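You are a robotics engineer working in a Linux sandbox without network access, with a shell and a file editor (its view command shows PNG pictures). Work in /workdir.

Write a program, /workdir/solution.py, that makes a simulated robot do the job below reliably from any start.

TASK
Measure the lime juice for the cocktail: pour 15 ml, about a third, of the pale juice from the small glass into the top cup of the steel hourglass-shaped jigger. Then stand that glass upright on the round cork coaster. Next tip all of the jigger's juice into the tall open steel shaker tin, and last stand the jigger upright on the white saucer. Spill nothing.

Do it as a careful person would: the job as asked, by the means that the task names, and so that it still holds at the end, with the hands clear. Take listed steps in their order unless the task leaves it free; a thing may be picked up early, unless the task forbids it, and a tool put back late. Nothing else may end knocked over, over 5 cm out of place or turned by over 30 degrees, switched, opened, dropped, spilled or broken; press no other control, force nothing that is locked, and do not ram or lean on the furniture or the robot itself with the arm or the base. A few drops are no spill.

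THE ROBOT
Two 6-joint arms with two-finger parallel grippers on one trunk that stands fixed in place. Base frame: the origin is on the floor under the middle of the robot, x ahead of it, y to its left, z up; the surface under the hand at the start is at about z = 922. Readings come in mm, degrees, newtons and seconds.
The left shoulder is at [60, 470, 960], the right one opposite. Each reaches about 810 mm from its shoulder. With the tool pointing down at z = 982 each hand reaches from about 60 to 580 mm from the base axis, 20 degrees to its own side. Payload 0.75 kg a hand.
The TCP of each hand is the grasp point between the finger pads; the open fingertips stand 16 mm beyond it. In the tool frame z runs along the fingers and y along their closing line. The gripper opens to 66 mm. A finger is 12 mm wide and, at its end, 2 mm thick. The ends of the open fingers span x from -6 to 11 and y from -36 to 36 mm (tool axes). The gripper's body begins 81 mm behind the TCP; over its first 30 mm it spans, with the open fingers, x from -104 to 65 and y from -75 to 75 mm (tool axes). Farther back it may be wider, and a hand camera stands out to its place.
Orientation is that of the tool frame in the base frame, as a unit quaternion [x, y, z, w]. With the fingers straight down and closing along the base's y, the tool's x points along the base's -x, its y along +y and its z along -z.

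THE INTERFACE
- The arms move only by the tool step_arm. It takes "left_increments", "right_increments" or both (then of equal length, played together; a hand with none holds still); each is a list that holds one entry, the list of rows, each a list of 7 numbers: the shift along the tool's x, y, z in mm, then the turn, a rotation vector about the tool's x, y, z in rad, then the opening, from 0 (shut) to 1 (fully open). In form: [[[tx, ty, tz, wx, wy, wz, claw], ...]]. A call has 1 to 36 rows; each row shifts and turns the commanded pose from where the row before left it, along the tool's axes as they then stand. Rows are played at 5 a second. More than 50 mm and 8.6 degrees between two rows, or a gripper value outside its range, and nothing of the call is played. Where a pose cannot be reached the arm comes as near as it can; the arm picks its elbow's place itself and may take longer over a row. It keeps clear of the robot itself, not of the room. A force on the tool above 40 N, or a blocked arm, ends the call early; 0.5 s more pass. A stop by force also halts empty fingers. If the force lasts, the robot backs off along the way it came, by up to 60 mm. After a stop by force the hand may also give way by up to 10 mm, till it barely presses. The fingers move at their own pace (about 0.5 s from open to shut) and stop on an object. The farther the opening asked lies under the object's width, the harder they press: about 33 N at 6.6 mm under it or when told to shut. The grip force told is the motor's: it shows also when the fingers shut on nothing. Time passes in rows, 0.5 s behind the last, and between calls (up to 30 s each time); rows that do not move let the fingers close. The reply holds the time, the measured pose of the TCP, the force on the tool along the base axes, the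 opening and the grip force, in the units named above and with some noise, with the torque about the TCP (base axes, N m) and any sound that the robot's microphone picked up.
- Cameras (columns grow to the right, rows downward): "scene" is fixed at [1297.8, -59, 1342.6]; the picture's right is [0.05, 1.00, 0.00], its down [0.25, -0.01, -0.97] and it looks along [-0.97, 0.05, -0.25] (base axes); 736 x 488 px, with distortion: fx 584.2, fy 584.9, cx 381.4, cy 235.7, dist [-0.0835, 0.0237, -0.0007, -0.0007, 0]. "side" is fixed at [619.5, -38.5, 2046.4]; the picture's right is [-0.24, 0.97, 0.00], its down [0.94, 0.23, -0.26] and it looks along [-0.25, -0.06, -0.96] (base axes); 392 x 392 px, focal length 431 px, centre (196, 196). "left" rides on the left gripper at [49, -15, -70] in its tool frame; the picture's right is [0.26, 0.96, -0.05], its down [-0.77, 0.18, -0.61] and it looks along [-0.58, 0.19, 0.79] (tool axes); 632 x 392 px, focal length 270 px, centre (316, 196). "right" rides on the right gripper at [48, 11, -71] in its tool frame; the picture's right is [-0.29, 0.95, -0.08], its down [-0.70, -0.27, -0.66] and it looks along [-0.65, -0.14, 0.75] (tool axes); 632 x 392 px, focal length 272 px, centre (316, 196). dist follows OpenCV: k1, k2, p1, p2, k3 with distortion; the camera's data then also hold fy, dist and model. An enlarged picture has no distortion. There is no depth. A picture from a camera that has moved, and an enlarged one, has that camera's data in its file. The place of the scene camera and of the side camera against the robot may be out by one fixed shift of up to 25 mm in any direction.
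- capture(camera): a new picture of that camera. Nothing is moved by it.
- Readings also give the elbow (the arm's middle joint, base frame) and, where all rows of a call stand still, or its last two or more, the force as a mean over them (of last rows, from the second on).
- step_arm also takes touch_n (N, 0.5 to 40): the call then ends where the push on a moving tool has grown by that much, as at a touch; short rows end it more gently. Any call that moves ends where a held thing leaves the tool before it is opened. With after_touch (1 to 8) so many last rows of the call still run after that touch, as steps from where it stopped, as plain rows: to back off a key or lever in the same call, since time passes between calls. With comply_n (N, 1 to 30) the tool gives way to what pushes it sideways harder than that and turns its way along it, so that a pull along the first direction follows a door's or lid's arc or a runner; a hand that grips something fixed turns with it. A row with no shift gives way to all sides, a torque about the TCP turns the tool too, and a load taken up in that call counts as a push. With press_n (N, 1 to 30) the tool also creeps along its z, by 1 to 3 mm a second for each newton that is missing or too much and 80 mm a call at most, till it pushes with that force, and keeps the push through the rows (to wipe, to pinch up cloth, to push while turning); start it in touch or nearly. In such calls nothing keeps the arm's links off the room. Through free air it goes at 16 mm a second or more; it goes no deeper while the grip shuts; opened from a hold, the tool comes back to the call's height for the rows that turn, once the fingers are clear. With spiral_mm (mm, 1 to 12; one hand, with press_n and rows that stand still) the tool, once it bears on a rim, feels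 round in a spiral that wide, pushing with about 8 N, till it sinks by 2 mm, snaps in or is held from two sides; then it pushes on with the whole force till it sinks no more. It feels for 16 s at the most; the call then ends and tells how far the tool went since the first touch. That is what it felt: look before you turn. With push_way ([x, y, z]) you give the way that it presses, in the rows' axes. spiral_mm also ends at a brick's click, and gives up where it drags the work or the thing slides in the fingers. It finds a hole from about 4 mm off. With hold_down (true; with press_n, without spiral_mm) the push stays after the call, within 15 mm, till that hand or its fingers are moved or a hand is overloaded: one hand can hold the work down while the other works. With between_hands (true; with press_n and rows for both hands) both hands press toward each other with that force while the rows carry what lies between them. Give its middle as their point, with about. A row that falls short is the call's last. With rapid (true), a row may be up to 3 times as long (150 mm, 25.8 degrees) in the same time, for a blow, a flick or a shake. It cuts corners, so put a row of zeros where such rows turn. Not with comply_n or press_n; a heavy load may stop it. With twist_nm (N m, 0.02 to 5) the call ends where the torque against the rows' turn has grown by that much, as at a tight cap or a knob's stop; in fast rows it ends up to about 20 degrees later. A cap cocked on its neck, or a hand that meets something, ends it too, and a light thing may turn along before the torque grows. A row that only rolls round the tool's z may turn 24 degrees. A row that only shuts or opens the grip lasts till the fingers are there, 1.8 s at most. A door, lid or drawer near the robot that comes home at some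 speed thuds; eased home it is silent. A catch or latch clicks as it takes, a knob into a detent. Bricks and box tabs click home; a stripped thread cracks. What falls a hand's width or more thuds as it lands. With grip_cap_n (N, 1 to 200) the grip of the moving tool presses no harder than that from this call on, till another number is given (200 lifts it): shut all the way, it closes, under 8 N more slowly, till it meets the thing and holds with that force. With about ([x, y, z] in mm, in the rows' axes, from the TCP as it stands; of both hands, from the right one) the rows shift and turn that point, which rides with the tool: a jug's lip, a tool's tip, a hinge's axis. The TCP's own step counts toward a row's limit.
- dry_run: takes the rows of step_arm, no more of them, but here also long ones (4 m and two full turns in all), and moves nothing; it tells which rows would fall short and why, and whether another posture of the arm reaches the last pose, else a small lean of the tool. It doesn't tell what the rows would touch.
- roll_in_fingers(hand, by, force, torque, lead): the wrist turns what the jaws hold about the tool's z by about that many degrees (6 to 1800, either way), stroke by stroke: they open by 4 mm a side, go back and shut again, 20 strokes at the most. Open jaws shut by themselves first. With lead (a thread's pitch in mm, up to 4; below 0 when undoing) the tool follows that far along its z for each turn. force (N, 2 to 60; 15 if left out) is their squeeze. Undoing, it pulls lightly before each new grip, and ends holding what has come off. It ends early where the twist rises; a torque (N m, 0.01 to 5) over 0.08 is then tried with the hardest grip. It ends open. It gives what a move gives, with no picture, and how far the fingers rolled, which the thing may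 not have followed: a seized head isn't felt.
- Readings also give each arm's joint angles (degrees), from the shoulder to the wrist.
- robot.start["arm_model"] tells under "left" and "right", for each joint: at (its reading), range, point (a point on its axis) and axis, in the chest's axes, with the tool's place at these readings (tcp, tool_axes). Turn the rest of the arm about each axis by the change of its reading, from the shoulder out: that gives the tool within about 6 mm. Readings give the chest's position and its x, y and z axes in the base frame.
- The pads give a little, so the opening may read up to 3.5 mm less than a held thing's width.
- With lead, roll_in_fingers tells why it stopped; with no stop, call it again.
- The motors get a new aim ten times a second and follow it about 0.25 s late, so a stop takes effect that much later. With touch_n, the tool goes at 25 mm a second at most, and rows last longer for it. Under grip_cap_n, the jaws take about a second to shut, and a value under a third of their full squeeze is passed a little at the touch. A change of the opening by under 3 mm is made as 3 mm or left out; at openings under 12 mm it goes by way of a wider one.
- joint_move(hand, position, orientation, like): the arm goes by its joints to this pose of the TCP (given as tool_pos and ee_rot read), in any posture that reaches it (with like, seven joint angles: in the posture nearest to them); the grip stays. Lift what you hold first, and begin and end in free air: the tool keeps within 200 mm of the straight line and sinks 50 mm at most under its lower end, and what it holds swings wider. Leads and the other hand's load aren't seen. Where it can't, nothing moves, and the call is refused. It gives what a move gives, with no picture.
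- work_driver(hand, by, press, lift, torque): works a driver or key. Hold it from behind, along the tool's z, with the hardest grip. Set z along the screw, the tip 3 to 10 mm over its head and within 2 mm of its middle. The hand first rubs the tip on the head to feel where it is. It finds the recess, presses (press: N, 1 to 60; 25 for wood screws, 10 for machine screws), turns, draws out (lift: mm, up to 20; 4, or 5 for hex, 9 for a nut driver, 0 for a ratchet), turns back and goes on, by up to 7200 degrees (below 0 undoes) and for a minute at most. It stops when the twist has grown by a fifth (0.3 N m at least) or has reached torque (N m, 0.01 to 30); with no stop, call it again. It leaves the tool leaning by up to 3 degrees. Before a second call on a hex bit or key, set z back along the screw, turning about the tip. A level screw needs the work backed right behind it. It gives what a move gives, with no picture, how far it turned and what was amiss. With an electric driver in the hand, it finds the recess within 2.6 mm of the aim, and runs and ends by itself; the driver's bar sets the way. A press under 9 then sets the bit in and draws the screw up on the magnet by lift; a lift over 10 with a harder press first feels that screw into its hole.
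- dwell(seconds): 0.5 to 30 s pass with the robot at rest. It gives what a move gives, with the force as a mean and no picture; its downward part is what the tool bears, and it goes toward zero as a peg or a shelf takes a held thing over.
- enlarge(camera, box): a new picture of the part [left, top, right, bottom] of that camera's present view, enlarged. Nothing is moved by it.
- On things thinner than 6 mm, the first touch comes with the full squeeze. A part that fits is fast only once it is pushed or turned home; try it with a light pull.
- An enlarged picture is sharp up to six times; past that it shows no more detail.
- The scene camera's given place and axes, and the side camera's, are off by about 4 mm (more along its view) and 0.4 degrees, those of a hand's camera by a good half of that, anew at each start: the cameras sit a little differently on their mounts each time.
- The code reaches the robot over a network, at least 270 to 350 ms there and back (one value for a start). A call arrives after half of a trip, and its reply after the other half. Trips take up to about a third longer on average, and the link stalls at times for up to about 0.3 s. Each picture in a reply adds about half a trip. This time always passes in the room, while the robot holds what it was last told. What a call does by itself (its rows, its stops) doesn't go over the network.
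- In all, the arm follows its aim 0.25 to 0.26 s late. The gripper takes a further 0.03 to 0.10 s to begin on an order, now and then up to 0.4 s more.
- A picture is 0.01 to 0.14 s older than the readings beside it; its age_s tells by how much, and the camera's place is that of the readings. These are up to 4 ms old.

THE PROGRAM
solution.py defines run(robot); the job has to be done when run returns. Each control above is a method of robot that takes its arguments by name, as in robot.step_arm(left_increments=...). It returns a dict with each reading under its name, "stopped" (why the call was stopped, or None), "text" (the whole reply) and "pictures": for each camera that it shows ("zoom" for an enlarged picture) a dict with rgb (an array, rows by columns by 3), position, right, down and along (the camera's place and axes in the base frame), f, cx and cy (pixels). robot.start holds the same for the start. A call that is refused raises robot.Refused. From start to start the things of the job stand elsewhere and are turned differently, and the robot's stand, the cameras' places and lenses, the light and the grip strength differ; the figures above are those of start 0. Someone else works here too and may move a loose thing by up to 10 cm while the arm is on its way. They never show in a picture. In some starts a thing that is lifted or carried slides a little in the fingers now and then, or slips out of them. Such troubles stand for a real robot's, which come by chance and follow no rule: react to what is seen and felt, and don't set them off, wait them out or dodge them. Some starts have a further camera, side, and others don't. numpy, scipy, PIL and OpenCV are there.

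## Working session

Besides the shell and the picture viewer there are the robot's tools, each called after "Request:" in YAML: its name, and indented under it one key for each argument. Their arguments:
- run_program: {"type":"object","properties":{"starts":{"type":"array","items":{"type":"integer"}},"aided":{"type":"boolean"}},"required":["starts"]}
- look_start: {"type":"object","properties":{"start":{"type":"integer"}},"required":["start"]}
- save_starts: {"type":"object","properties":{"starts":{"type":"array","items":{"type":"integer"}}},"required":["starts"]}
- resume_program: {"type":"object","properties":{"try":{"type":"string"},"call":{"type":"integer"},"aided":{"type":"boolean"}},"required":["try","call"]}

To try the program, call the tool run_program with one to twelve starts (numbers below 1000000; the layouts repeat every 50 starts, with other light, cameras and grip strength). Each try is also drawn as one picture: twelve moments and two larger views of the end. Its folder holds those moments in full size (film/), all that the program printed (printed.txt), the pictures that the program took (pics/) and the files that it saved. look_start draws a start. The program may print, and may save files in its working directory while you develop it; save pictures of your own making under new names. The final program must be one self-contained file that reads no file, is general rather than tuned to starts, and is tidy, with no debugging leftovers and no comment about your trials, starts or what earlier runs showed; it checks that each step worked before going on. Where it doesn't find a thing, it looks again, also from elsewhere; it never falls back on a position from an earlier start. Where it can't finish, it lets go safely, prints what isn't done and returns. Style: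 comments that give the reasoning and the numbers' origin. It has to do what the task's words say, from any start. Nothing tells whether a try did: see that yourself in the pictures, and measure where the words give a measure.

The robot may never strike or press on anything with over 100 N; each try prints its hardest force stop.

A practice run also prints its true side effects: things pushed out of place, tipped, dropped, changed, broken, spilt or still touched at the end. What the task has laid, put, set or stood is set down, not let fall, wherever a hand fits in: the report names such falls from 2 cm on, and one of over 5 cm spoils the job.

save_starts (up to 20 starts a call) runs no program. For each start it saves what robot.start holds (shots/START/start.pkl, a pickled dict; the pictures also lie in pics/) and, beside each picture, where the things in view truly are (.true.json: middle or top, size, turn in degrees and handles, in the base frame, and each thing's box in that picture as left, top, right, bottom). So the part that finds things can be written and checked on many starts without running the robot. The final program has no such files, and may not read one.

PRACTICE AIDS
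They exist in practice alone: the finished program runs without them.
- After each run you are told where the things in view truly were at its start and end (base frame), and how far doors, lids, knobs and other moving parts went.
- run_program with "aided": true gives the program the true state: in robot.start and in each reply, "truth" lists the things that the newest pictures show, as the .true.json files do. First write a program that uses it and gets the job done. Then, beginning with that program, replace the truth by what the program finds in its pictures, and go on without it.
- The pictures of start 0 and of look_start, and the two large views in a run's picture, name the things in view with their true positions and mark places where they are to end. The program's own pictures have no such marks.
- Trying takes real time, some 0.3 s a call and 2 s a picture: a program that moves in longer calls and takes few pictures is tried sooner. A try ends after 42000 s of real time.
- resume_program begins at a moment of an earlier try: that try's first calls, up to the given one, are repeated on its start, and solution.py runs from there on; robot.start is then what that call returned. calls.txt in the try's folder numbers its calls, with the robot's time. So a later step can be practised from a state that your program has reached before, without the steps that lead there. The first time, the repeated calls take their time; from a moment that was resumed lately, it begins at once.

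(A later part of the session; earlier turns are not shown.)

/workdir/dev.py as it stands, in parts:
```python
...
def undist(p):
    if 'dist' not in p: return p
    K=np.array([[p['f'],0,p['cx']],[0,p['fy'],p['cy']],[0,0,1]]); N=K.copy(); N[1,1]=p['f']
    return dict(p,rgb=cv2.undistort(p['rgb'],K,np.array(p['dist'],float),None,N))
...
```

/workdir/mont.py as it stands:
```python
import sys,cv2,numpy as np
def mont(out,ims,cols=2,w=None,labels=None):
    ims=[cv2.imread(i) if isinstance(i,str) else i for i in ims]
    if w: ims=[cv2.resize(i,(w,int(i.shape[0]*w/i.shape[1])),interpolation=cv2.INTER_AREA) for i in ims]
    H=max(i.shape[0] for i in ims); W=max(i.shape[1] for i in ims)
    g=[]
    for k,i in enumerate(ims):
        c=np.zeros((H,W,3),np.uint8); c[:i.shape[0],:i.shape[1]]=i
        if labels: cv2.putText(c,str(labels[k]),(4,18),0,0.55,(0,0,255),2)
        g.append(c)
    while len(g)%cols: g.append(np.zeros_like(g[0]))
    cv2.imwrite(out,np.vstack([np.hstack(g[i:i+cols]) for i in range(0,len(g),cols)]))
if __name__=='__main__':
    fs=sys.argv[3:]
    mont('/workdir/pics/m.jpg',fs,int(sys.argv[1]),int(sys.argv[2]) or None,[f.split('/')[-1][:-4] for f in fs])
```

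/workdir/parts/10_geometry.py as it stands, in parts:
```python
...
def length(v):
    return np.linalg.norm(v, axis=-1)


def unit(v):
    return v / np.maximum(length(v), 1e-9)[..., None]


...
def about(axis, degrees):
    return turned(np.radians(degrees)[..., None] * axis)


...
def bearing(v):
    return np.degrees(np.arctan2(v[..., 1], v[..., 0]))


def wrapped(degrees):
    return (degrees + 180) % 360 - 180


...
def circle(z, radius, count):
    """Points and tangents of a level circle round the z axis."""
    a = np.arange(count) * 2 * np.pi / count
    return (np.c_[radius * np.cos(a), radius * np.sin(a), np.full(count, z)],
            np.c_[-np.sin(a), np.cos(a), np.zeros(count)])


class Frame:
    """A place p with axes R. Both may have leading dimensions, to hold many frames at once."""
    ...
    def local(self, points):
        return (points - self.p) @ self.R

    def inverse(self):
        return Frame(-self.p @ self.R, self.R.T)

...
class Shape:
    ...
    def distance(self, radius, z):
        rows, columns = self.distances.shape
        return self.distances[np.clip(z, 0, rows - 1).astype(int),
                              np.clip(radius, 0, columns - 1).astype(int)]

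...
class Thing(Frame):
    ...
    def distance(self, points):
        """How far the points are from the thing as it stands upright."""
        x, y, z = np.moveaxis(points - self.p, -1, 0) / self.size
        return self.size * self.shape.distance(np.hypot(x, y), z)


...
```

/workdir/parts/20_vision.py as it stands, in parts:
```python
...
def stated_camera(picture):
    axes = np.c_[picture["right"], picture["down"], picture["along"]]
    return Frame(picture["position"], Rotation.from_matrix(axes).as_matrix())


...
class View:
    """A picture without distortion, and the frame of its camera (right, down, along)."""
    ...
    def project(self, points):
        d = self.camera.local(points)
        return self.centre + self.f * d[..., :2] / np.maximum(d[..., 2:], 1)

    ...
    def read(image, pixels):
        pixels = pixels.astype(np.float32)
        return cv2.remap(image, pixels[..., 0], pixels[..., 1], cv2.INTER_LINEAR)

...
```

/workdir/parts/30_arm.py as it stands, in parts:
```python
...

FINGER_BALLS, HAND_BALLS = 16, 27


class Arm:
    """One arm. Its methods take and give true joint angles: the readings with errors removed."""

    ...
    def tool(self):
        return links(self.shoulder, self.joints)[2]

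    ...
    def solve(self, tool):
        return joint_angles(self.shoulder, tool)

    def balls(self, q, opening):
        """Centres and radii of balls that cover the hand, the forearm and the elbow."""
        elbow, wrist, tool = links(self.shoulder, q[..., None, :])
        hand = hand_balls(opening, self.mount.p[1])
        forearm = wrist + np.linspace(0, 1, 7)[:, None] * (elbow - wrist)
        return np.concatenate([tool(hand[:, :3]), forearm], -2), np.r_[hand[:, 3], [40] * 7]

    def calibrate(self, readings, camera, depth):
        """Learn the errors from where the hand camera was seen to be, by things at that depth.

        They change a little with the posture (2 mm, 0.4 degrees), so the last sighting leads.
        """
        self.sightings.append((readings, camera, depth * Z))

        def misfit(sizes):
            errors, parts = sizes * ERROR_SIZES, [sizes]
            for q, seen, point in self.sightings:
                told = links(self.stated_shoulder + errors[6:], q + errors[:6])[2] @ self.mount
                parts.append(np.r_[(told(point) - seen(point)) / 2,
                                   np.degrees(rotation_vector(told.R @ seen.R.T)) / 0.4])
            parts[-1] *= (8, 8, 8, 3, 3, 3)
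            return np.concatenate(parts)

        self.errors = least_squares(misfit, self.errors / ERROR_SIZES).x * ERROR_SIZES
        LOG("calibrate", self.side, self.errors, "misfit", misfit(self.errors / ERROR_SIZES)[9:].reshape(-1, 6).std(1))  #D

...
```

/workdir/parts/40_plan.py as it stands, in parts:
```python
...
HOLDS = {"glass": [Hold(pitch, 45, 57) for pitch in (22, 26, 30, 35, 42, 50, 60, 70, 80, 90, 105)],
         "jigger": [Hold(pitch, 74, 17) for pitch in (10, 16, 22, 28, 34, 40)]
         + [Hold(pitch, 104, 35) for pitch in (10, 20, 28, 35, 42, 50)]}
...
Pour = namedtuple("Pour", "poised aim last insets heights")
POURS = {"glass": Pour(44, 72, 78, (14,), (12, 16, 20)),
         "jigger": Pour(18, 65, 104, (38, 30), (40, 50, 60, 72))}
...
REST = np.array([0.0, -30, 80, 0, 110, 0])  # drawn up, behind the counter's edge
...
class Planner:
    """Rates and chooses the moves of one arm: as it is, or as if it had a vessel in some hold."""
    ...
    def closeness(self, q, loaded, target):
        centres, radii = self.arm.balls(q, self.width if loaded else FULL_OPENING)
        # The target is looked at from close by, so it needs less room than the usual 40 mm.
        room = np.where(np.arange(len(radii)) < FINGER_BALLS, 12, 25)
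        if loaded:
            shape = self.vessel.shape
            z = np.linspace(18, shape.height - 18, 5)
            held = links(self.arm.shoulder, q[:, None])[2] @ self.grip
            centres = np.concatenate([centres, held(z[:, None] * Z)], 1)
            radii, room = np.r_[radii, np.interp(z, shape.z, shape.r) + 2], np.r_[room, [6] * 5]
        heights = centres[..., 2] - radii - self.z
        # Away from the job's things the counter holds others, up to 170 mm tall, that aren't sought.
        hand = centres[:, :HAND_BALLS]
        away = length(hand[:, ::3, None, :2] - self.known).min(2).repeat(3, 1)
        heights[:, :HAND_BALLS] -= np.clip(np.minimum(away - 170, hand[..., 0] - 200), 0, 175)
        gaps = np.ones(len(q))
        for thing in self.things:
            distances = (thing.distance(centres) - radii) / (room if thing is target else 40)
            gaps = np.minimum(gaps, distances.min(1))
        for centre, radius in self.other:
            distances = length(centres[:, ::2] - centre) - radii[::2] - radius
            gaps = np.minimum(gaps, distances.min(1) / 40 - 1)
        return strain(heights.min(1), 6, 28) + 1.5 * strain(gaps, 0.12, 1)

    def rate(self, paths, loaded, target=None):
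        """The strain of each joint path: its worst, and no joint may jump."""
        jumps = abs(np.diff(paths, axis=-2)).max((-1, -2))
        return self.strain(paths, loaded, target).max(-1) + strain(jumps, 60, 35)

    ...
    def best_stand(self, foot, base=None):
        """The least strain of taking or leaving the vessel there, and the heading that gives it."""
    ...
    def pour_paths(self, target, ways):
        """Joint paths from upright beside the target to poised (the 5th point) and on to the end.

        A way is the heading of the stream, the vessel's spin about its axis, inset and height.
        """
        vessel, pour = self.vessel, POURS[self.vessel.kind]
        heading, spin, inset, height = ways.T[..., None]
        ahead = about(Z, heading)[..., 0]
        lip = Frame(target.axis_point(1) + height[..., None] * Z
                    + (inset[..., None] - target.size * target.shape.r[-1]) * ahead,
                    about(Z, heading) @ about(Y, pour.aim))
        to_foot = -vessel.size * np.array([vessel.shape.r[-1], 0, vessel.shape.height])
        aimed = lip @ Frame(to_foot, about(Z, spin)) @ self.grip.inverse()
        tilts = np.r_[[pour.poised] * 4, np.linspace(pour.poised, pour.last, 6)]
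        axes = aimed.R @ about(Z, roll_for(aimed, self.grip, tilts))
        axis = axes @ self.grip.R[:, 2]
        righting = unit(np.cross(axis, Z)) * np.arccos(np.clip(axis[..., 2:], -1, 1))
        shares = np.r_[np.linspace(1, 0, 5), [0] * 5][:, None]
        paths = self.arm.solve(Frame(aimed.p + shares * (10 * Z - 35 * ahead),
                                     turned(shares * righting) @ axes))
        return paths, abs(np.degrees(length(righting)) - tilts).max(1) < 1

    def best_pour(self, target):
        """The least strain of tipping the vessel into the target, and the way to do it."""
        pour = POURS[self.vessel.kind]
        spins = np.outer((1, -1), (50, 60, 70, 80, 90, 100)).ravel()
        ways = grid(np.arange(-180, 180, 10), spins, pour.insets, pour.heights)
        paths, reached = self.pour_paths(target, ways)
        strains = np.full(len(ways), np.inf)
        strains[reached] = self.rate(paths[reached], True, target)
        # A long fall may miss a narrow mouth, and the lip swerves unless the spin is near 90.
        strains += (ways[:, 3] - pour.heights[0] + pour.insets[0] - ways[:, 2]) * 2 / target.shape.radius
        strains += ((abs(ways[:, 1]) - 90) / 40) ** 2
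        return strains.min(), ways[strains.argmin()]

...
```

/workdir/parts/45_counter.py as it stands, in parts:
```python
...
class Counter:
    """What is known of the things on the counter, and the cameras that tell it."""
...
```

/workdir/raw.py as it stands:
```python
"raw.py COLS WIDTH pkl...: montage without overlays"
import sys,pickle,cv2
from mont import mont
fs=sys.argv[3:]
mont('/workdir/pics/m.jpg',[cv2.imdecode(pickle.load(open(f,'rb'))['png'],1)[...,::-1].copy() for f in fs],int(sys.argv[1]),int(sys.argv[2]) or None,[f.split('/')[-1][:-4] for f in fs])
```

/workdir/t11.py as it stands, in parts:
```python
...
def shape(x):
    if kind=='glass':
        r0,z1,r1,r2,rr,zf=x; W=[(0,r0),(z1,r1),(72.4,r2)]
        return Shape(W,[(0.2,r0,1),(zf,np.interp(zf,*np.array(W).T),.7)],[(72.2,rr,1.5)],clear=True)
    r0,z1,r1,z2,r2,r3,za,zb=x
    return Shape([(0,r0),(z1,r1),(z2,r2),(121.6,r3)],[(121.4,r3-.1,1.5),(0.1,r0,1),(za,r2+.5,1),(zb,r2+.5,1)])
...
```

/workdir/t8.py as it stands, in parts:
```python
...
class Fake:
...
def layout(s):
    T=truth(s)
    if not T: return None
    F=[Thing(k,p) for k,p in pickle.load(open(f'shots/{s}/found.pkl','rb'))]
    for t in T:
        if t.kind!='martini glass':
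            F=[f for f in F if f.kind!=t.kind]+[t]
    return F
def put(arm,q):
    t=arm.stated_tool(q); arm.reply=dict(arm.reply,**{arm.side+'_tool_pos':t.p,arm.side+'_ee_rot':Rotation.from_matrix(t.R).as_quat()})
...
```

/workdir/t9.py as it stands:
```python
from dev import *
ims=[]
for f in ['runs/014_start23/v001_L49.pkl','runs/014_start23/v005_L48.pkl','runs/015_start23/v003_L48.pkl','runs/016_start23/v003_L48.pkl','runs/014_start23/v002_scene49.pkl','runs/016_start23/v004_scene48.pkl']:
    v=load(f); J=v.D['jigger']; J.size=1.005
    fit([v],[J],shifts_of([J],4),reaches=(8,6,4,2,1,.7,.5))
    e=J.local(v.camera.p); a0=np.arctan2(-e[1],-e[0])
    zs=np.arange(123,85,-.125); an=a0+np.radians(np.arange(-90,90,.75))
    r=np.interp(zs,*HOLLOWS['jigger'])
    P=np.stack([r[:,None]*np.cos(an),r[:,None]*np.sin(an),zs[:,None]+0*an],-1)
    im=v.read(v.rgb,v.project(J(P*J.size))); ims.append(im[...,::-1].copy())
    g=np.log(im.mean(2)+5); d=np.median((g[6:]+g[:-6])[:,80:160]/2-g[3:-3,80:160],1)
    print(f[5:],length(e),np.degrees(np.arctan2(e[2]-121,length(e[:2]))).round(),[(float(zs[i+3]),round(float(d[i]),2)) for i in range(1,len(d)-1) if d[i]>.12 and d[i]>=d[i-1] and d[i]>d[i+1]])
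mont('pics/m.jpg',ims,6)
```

View /workdir/pics/m.jpg

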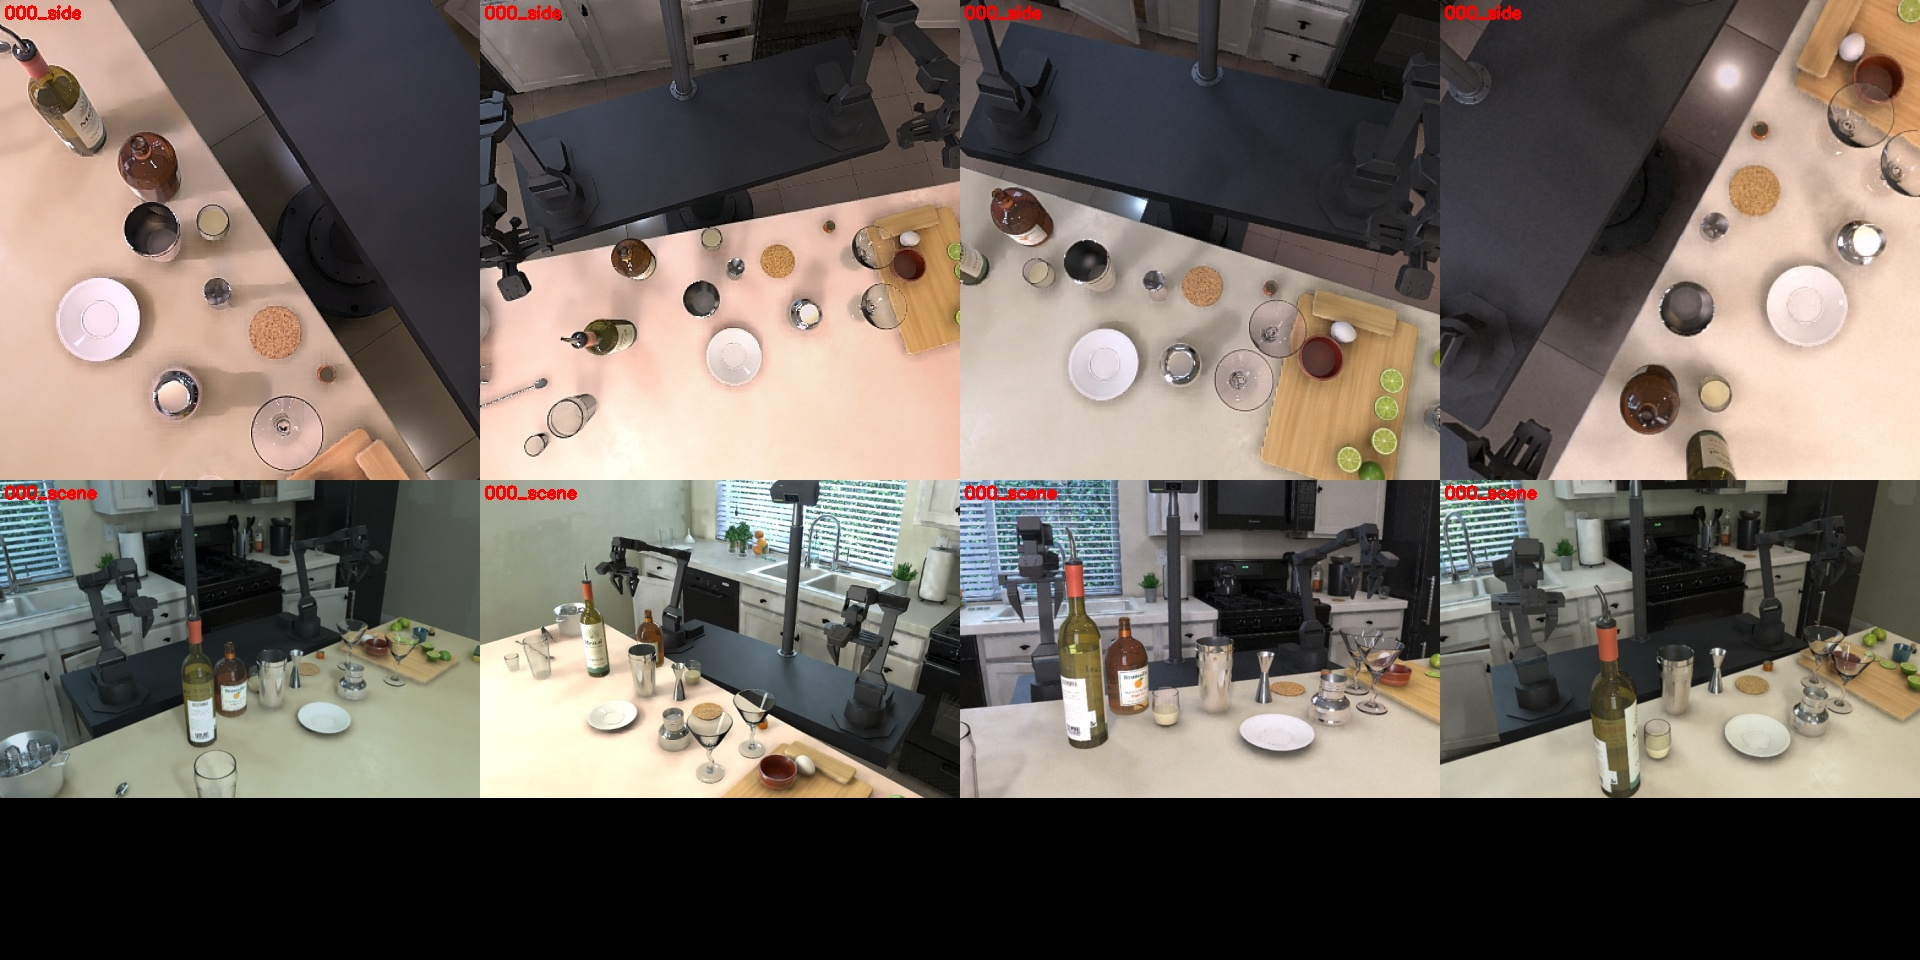

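```bash
cd /workdir && cat > t12.py <<'E'
from t8 import *
ims=[]
for s,cam,side in ((13,'scene','left'),(2,'scene','right'),(0,'side','right'),(24,'scene','left'),(0,'scene','right'),(37,'scene','right')):
    c=Counter(Fake(s)); p=undist(c.pictures[cam]); v=View(p,stated_camera(p)); a=c.arms[side]
    ce,ra=a.balls(a.joints,66); px=v.project(ce); m=(px.min(0)+px.max(0))/2; S=3.2
    M=np.array([[S,0,320-S*m[0]],[0,S,320-S*m[1]]]); im=cv2.warpAffine((255*(v.rgb[...,::-1]/255.)**.5).astype(np.uint8),M,(640,640),flags=cv2.INTER_CUBIC)
    for u,cc,r in zip(px,ce,ra): cv2.circle(im,tuple(int(k) for k in M@[*u,1]),int(S*r*v.f/v.camera.local(cc)[2]),(0,0,255),1)
    ims.append(im)
mont('pics/m.jpg',ims,3)
E
python3 t12.py; ls runs/010_start23/film runs/009_start22/ runs/004_start4
```

```text
runs/004_start4:
calls.txt
film
film.png
pics
printed.txt
solution.py

runs/009_start22/:
calls.txt
film
film.png
log.pkl
log.txt
pics
printed.txt
solution.py

runs/010_start23/film:
00_0s.png
01_77s.png
02_125s.png
03_175s.png
04_233s.png
05_271s.png
06_327s.png
07_358s.png
08_390s.png
09_419s.png
10_427s.png
11_452s.png
```

View /workdir/pics/m.jpg

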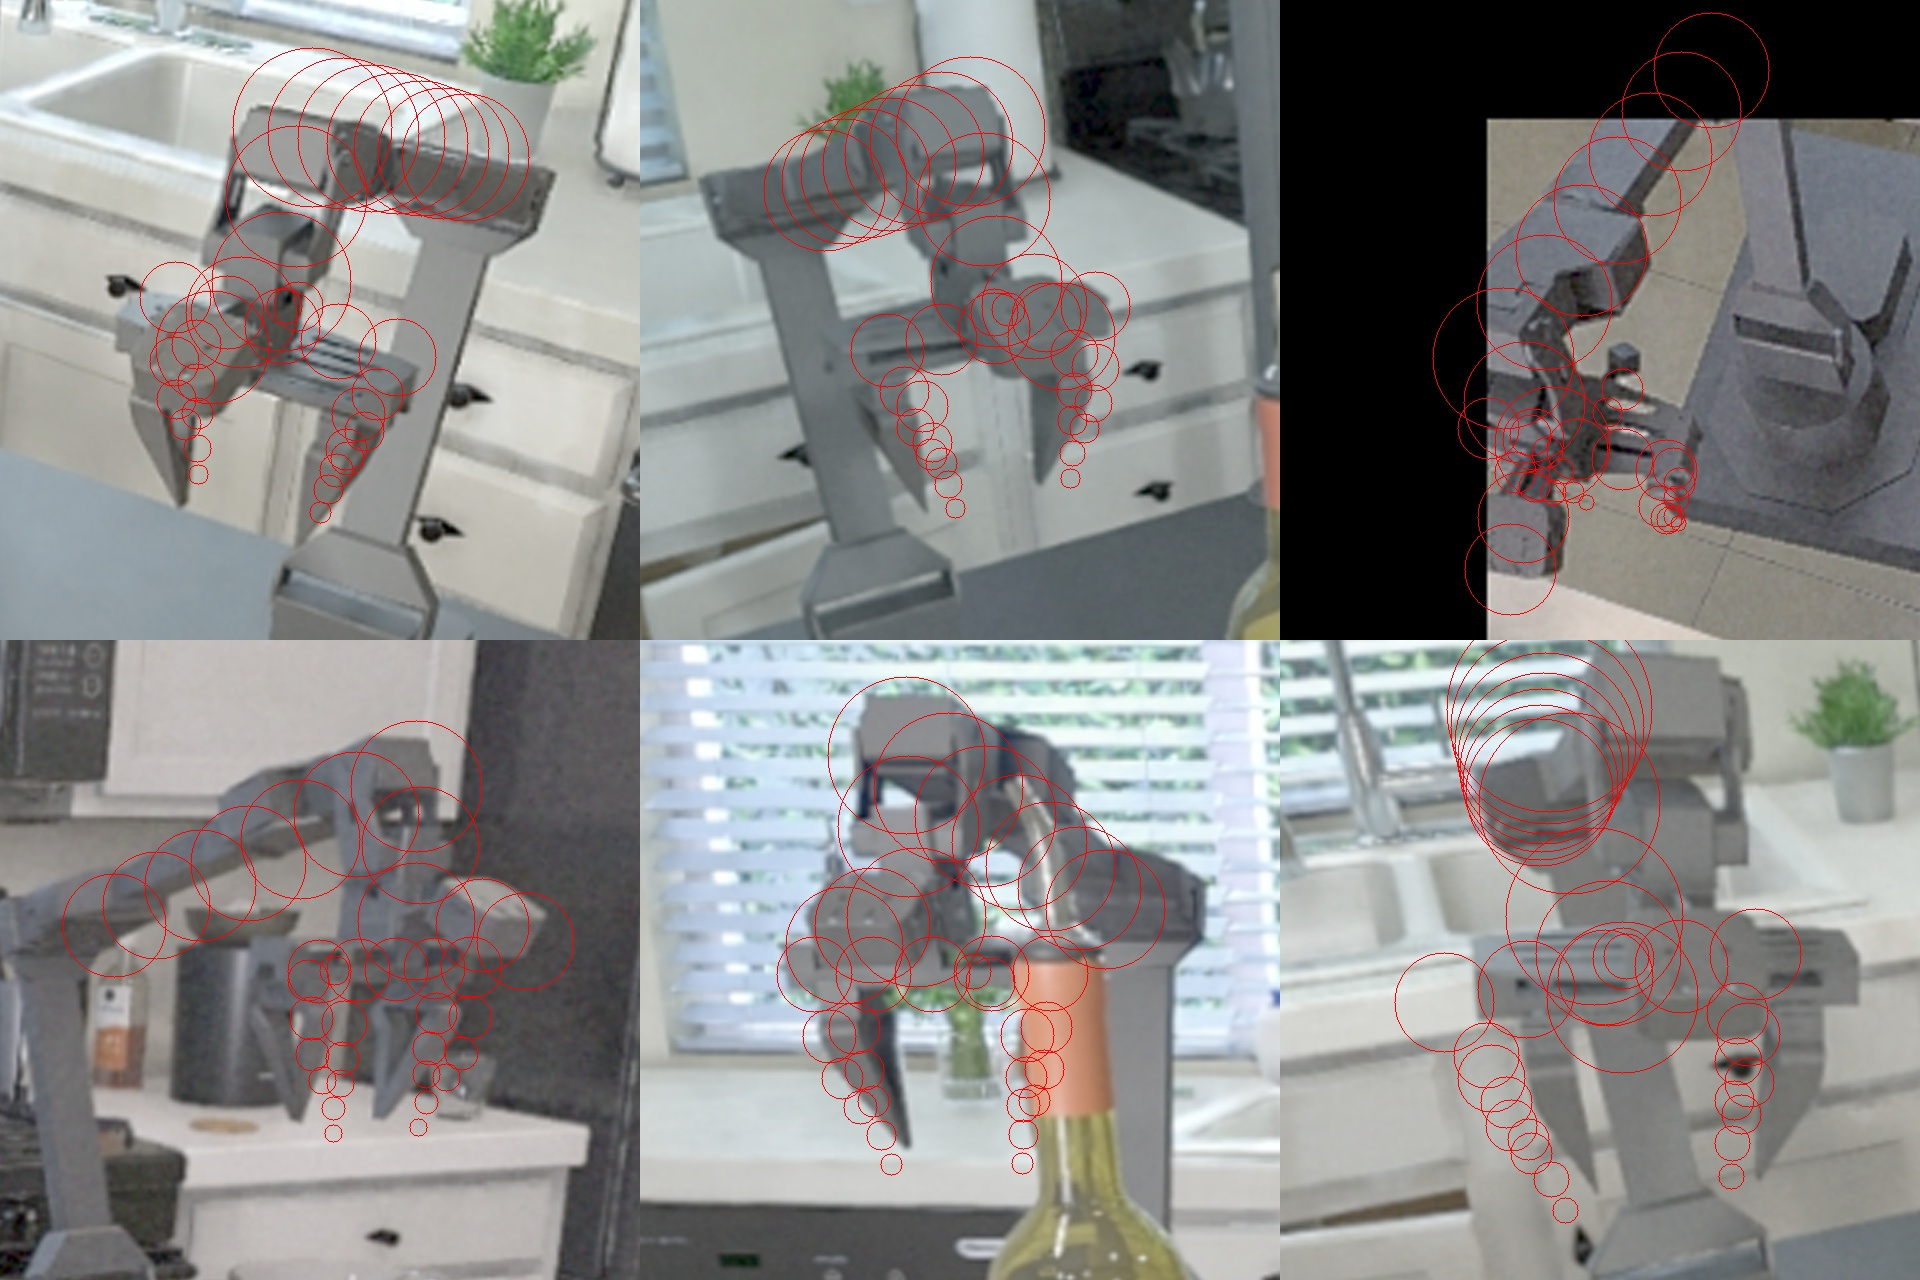

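```bash
cd /workdir && python3 - <<'E'
import re
p='parts/30_arm.py'; t=open(p).read()
old=t[t.index('        forearm = wrist + np.linspace(0, 1, 7)'):t.index('    def calibrate')]
new='''        back, aside, radii = FOREARM_BALLS.T[..., None]
        forearm = wrist + back * unit(elbow - wrist) + aside * about(Z, q[..., :1])[..., 1]
        return np.concatenate([tool(hand[:, :3]), forearm], -2), np.r_[hand[:, 3], radii[:, 0]]

'''
t=t.replace(old,new)
t=t.replace('FINGER_BALLS, HAND_BALLS = 16, 27\n','''FINGER_BALLS, HAND_BALLS = 16, 27
# How far behind the wrist, how far aside, and radius: its motors, then a flat plate.
FOREARM_BALLS = np.array([(0, 0, 38), (45, 0, 36), (90, 0, 34), (130, 0, 34)]
                         + [(back, aside, 21) for back in range(165, 310, 35) for aside in (-21, 21)])
''')
open(p,'w').write(t)
p='parts/40_plan.py'; t=open(p).read()
t=t.replace('Pour(44, 72, 78, (14,), (12, 16, 20))','Pour(44, 72, 78, (11,), (20, 23, 26))')
t=t.replace('''        return paths, abs(np.degrees(length(righting)) - tilts).max(1) < 1
''','''        swerves = wrapped(bearing(axis[:, -1]) - bearing(axis[:, 6]))
        return paths, np.where(abs(np.degrees(length(righting)) - tilts).max(1) < 1, swerves, 180)
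''')
old=t[t.index('        paths, reached = self.pour_paths'):t.index('        return strains.min(), ways[')]
new='''        paths, swerves = self.pour_paths(target, ways)
        # A stream that swerves or falls far may miss a narrow mouth.
        worse = ways[:, 3] - pour.heights[0] + pour.insets[0] - ways[:, 2]
        strains = (2 * swerves / target.shape.radius) ** 2 + 2 * worse / target.shape.radius
        strains[strains > 8] = np.inf
        strains[strains <= 8] += self.rate(paths[strains <= 8], True, target)
'''
t=t.replace(old,new).replace('FINGER_BALLS, 12, 25)','FINGER_BALLS, 9, 25)')
open(p,'w').write(t)
E
(python3 t8.py '(1,2,3,4,13,20)' > o1 2>&1 & python3 t8.py '(23,24,34,36,37)' > o2 2>&1; wait); cat o1 o2 | cut -c1-330
cat > t12.py <<'E'
from t8 import *
s,kind,where=int(sys.argv[1]),sys.argv[2],sys.argv[3]
c=Counter(Fake(s)); c.things=layout(s); c.z=c['glass'].p[2]
for a in c.arms.values(): put(a,REST)
if kind=='jigger': c['glass'].p=c['coaster'].p+6*Z
foot=c[where].p+(6*Z if where!=kind else 0)
for a in c.arms.values():
  for h in HOLDS[kind]:
    P=Planner(c,a,c[kind],h); hd=np.arange(-180,180,2.5)
    tools=Frame(foot,about(Z,hd))@P.grip.inverse(); q=a.solve(tools); ce,ra=a.balls(q,66)
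    D=np.array([t.distance(ce)-ra for t in P.things]); g=D.min((0,2)); ok=(q[:,2]>18)&(q[:,4]<125)
    if not ok.any(): continue
    i=np.argmax(np.where(ok,g,-99)); k=np.unravel_index(D[:,i].argmin(),D[:,i].shape)
    print(a.side,tuple(h),hd[i],q[i].round(),round(g[i]),P.things[k[0]].kind,k[1],'| %.1f'%P.best_stand(foot,c[where])[0])
E
python3 t12.py 24 glass glass; python3 t12.py 37 glass glass; python3 t12.py 13 jigger saucer; python3 t12.py 2 jigger saucer
```

```text
1    glass 1.1 (0, 1) right (50, 45, 57) take 0.1 pour 0.8 put 0.1 [337. 118. 930.] [-60.  70.  11.  26.] 2s
1    jigger 1.8 (0, 1) right (22, 74, 17) take 0.2 pour 1.4 put 0.2 [589. -28. 930.] [ 50. -90.  38.  60.] 2s
2    glass 1.1 (0, 1) left (35, 45, 57) take 0.1 pour 0.8 put 0.2 [418. 109. 917.] [-150.   70.   11.   23.] 2s
2 TROUBLE no arm has room to handle the jigger 3s
3    glass 1.0 (0, 1) left (42, 45, 57) take 0.0 pour 0.9 put 0.1 [439. 176. 931.] [-150.   70.   11.   23.] 1s
3    jigger 8.0 (0, 1) right (10, 74, 17) take 0.6 pour 4.5 put 2.9 [654.  25. 931.] [  50. -100.   38.   72.] 3s
4    glass 1.2 (0, 1) right (42, 45, 57) take 0.2 pour 0.9 put 0.1 [424.  80. 925.] [-60.  70.  11.  23.] 2s
4    jigger 2.5 (0, 1) right (28, 74, 17) take 0.2 pour 1.8 put 0.5 [598. -76. 925.] [ 60. -90.  38.  72.] 2s
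13    glass 1.1 (0, 1) left (50, 45, 57) take 0.1 pour 1.0 put 0.0 [457. 101. 925.] [-140.   70.   11.   23.] 2s
13 TROUBLE no arm has room to handle the jigger 3s
20    glass 9.9 (6, 1) right (60, 45, 57) take 0.1 pour 999999999.0 put 0.2 [ 488.3 -149.7  910. ]    glass 4.6 (0, 1) left (22, 45, 57) take 3.1 pour 0.6 put 1.0 [491. 157. 916.] [-110.   80.   11.   26.] 4s
20    jigger 4.0 (0, 1) right (10, 74, 17) take 0.6 pour 0.3 put 3.2 [651.  32. 916.] [ 90. -90.  38.  40.] 1s
23    glass 1.1 (0, 1) left (35, 45, 57) take 0.1 pour 0.8 put 0.2 [358. 109. 935.] [-140.   70.   11.   23.] 2s
23    jigger 0.9 (0, 1) right (22, 74, 17) take 0.3 pour 0.5 put 0.2 [544.   4. 935.] [ 80. -80.  38.  40.] 2s
24 TROUBLE no arm has room to handle the glass 2s
24    jigger 5.1 (0, 1) left (22, 74, 17) take 1.8 pour 0.5 put 2.8 [628. -29. 935.] [-140.   80.   38.   40.] 3s
34    glass 1.2 (0, 1) left (60, 45, 57) take 0.2 pour 0.9 put 0.0 [449. 367. 921.] [-120.   70.   11.   26.] 2s
34    jigger 7.6 (0, 1) left (16, 74, 17) take 0.3 pour 0.4 put 7.0 [718. 130. 921.] [ 30. -80.  38.  40.] 4s
36    glass 1.3 (0, 1) left (30, 45, 57) take 0.3 pour 0.8 put 0.2 [356.  47. 917.] [-150.   70.   11.   23.] 2s
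36    jigger 7.7 (0, 1) right (10, 74, 17) take 1.3 pour 0.3 put 6.2 [ 621. -113.  917.] [ 50. -90.  38.  40.] 4s
37    glass 35.1 (0, 1) right (60, 45, 57) take 10.2 pour 1.3 put 23.5 [410.  87. 934.] [160. -70.  11.  26.] 3s
37    jigger 2.4 (0, 1) left (16, 74, 17) take 0.3 pour 0.5 put 1.6 [601. -52. 934.] [ 20. -80.  38.  40.] 2s
right (22, 45, 57) -27.5 [ 53.  23. 101. -76.  71. 119.] -21 tin 20 | 1500000001.0
right (26, 45, 57) -52.5 [ 52.  35.  77. -61.  93. 116.] -21 tin 20 | 1499999999.4
right (30, 45, 57) -27.5 [ 52.  20.  99. -67.  67. 112.] -21 tin 20 | 999999999.9
right (35, 45, 57) -50.0 [ 51.  31.  78. -54.  87. 112.] -19 tin 26 | 999999999.9
right (42, 45, 57) 152.5 [  19.   54.   32.   40.  124. -120.] -14 mezcal bottle 30 | 1499999998.6
right (50, 45, 57) 155.0 [  20.   50.   36.   32.  120. -125.] 0 mezcal bottle 30 | 1499999998.5
right (60, 45, 57) 142.5 [  21.   38.   55.   26.  103. -119.] 9 liqueur bottle 32 | 1499999998.5
right (70, 45, 57) 130.0 [  23.   30.   65.   19.   91. -107.] 10 liqueur bottle 30 | 8.1
right (80, 45, 57) -20.0 [35. 22. 76. -8. 76. 56.] 5 liqueur bottle 16 | 137.8
right (90, 45, 57) -110.0 [ 31.  27.  69.  -0.  85. 141.] 4 liqueur bottle 30 | 999999999.3
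right (105, 45, 57) -52.5 [25. 29. 67. 15. 88. 77.] 6 liqueur bottle 16 | 129.2
right (22, 45, 57) -25.0 [ 42.  21. 104. -83.  60. 119.] -29 liqueur bottle 16 | 1500000001.0
right (26, 45, 57) -25.0 [ 42.  20. 103. -78.  58. 114.] -31 liqueur bottle 16 | 1499999999.4
right (30, 45, 57) 90.0 [   3.   28.   86.   63.   76. -110.] -31 mezcal bottle 16 | 1000000006.6
right (35, 45, 57) 92.5 [   4.   29.   82.   57.   77. -106.] -29 mezcal bottle 23 | 1499999998.7
right (42, 45, 57) -67.5 [ 39.  39.  61. -46.  96. 108.] -16 tin 28 | 1499999998.6
right (50, 45, 57) -77.5 [ 36.  42.  50. -37. 103. 110.] 2 tin 28 | 1499999998.5
right (60, 45, 57) -90.0 [ 32.  45.  41. -26. 109. 117.] 22 tin 29 | 10.2
right (70, 45, 57) -92.5 [ 29.  41.  47. -17. 103. 119.] 8 mezcal bottle 25 | 1499999998.6
right (80, 45, 57) 0.0 [24. 25. 73. -4. 74. 25.] 4 liqueur bottle 29 | 1499999998.6
right (90, 45, 57) -110.0 [ 23.  32.  60.  -0.  88. 133.] -2 liqueur bottle 29 | 1000000000.1
right (105, 45, 57) 95.0 [ 28.  37.  53. -14.  96. -68.] 10 liqueur bottle 30 | 56.7
right (10, 74, 17) 62.5 [  21.   49.   56.   92.   41. -101.] 2 mezcal bottle 29 | 1499999998.7
right (16, 74, 17) 62.5 [ 21.  49.  53.  79.  40. -89.] 5 mezcal bottle 29 | 1499999998.7
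right (22, 74, 17) 60.0 [ 22.  48.  51.  65.  39. -75.] 6 liqueur bottle 34 | 1499999998.6
right (28, 74, 17) 57.5 [ 23.  48.  47.  50.  40. -60.] 5 liqueur bottle 36 | 1000000003.4
right (34, 74, 17) 57.5 [ 24.  51.  38.  38.  47. -48.] -3 liqueur bottle 36 | 1000000000.7
right (40, 74, 17) 25.0 [33. 48. 40. -9. 43. 12.] -8 liqueur bottle 34 | 999999999.8
right (10, 104, 35) 60.0 [ 22.  46.  56.  89.  38. -97.] 7 tin 20 | 1499999998.7
right (20, 104, 35) 60.0 [ 22.  46.  49.  65.  40. -73.] 8 tin 20 | 1000000002.4
right (28, 104, 35) 60.0 [ 23.  49.  38.  47.  47. -56.] 8 liqueur bottle 36 | 1000000000.0
right (35, 104, 35) 55.0 [ 25.  51.  31.  32.  52. -39.] -4 liqueur bottle 36 | 999999999.4
right (42, 104, 35) 25.0 [33. 53. 24. -7. 56.  9.] -15 liqueur bottle 36 | 999999999.1
right (10, 74, 17) -10.0 [ 45.  68.  20. -77.  56.  81.] 6 tin 28 | 1499999998.7
right (16, 74, 17) -7.5 [ 44.  65.  23. -68.  54.  75.] -3 tin 28 | 1499999998.7
right (22, 74, 17) -5.0 [ 43.  64.  20. -58.  55.  66.] -13 tin 28 | 1499999998.7
right (28, 74, 17) 65.0 [ 23.  61.  22.  47.  53. -56.] -24 liqueur bottle 30 | 1000000011.7
right (34, 74, 17) 32.5 [32. 49. 43.  0. 32. -0.] -18 tin 26 | 1000000001.7
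right (40, 74, 17) 25.0 [ 34.  56.  26. -10.  49.  12.] -6 liqueur bottle 30 | 1000000000.1
right (10, 104, 35) -7.5 [ 45.  63.  25. -76.  53.  80.] 0 tin 28 | 1499999998.7
right (20, 104, 35) 67.5 [ 22.  59.  25.  59.  52. -65.] -12 liqueur bottle 30 | 1000000005.5
right (28, 104, 35) 5.0 [ 40.  56.  27. -43.  49.  50.] -7 tin 26 | 1000000000.1
right (35, 104, 35) 15.0 [ 37.  56.  22. -24.  51.  29.] 9 tin 26 | 999999999.5
```

```bash
cd /workdir && python3 t9.py > /dev/null; cp pics/m.jpg pics/m1.jpg; python3 raw.py 3 620 runs/010_start23/v013_pre2.pkl runs/010_start23/v016_lift.pkl runs/016_start23/v003_L48.pkl runs/016_start23/v004_scene48.pkl $(ls runs/010_start23/*_lift.pkl | tail -1) $(ls runs/010_start23/*_above.pkl | tail -1)
```

```text
(no output)
```

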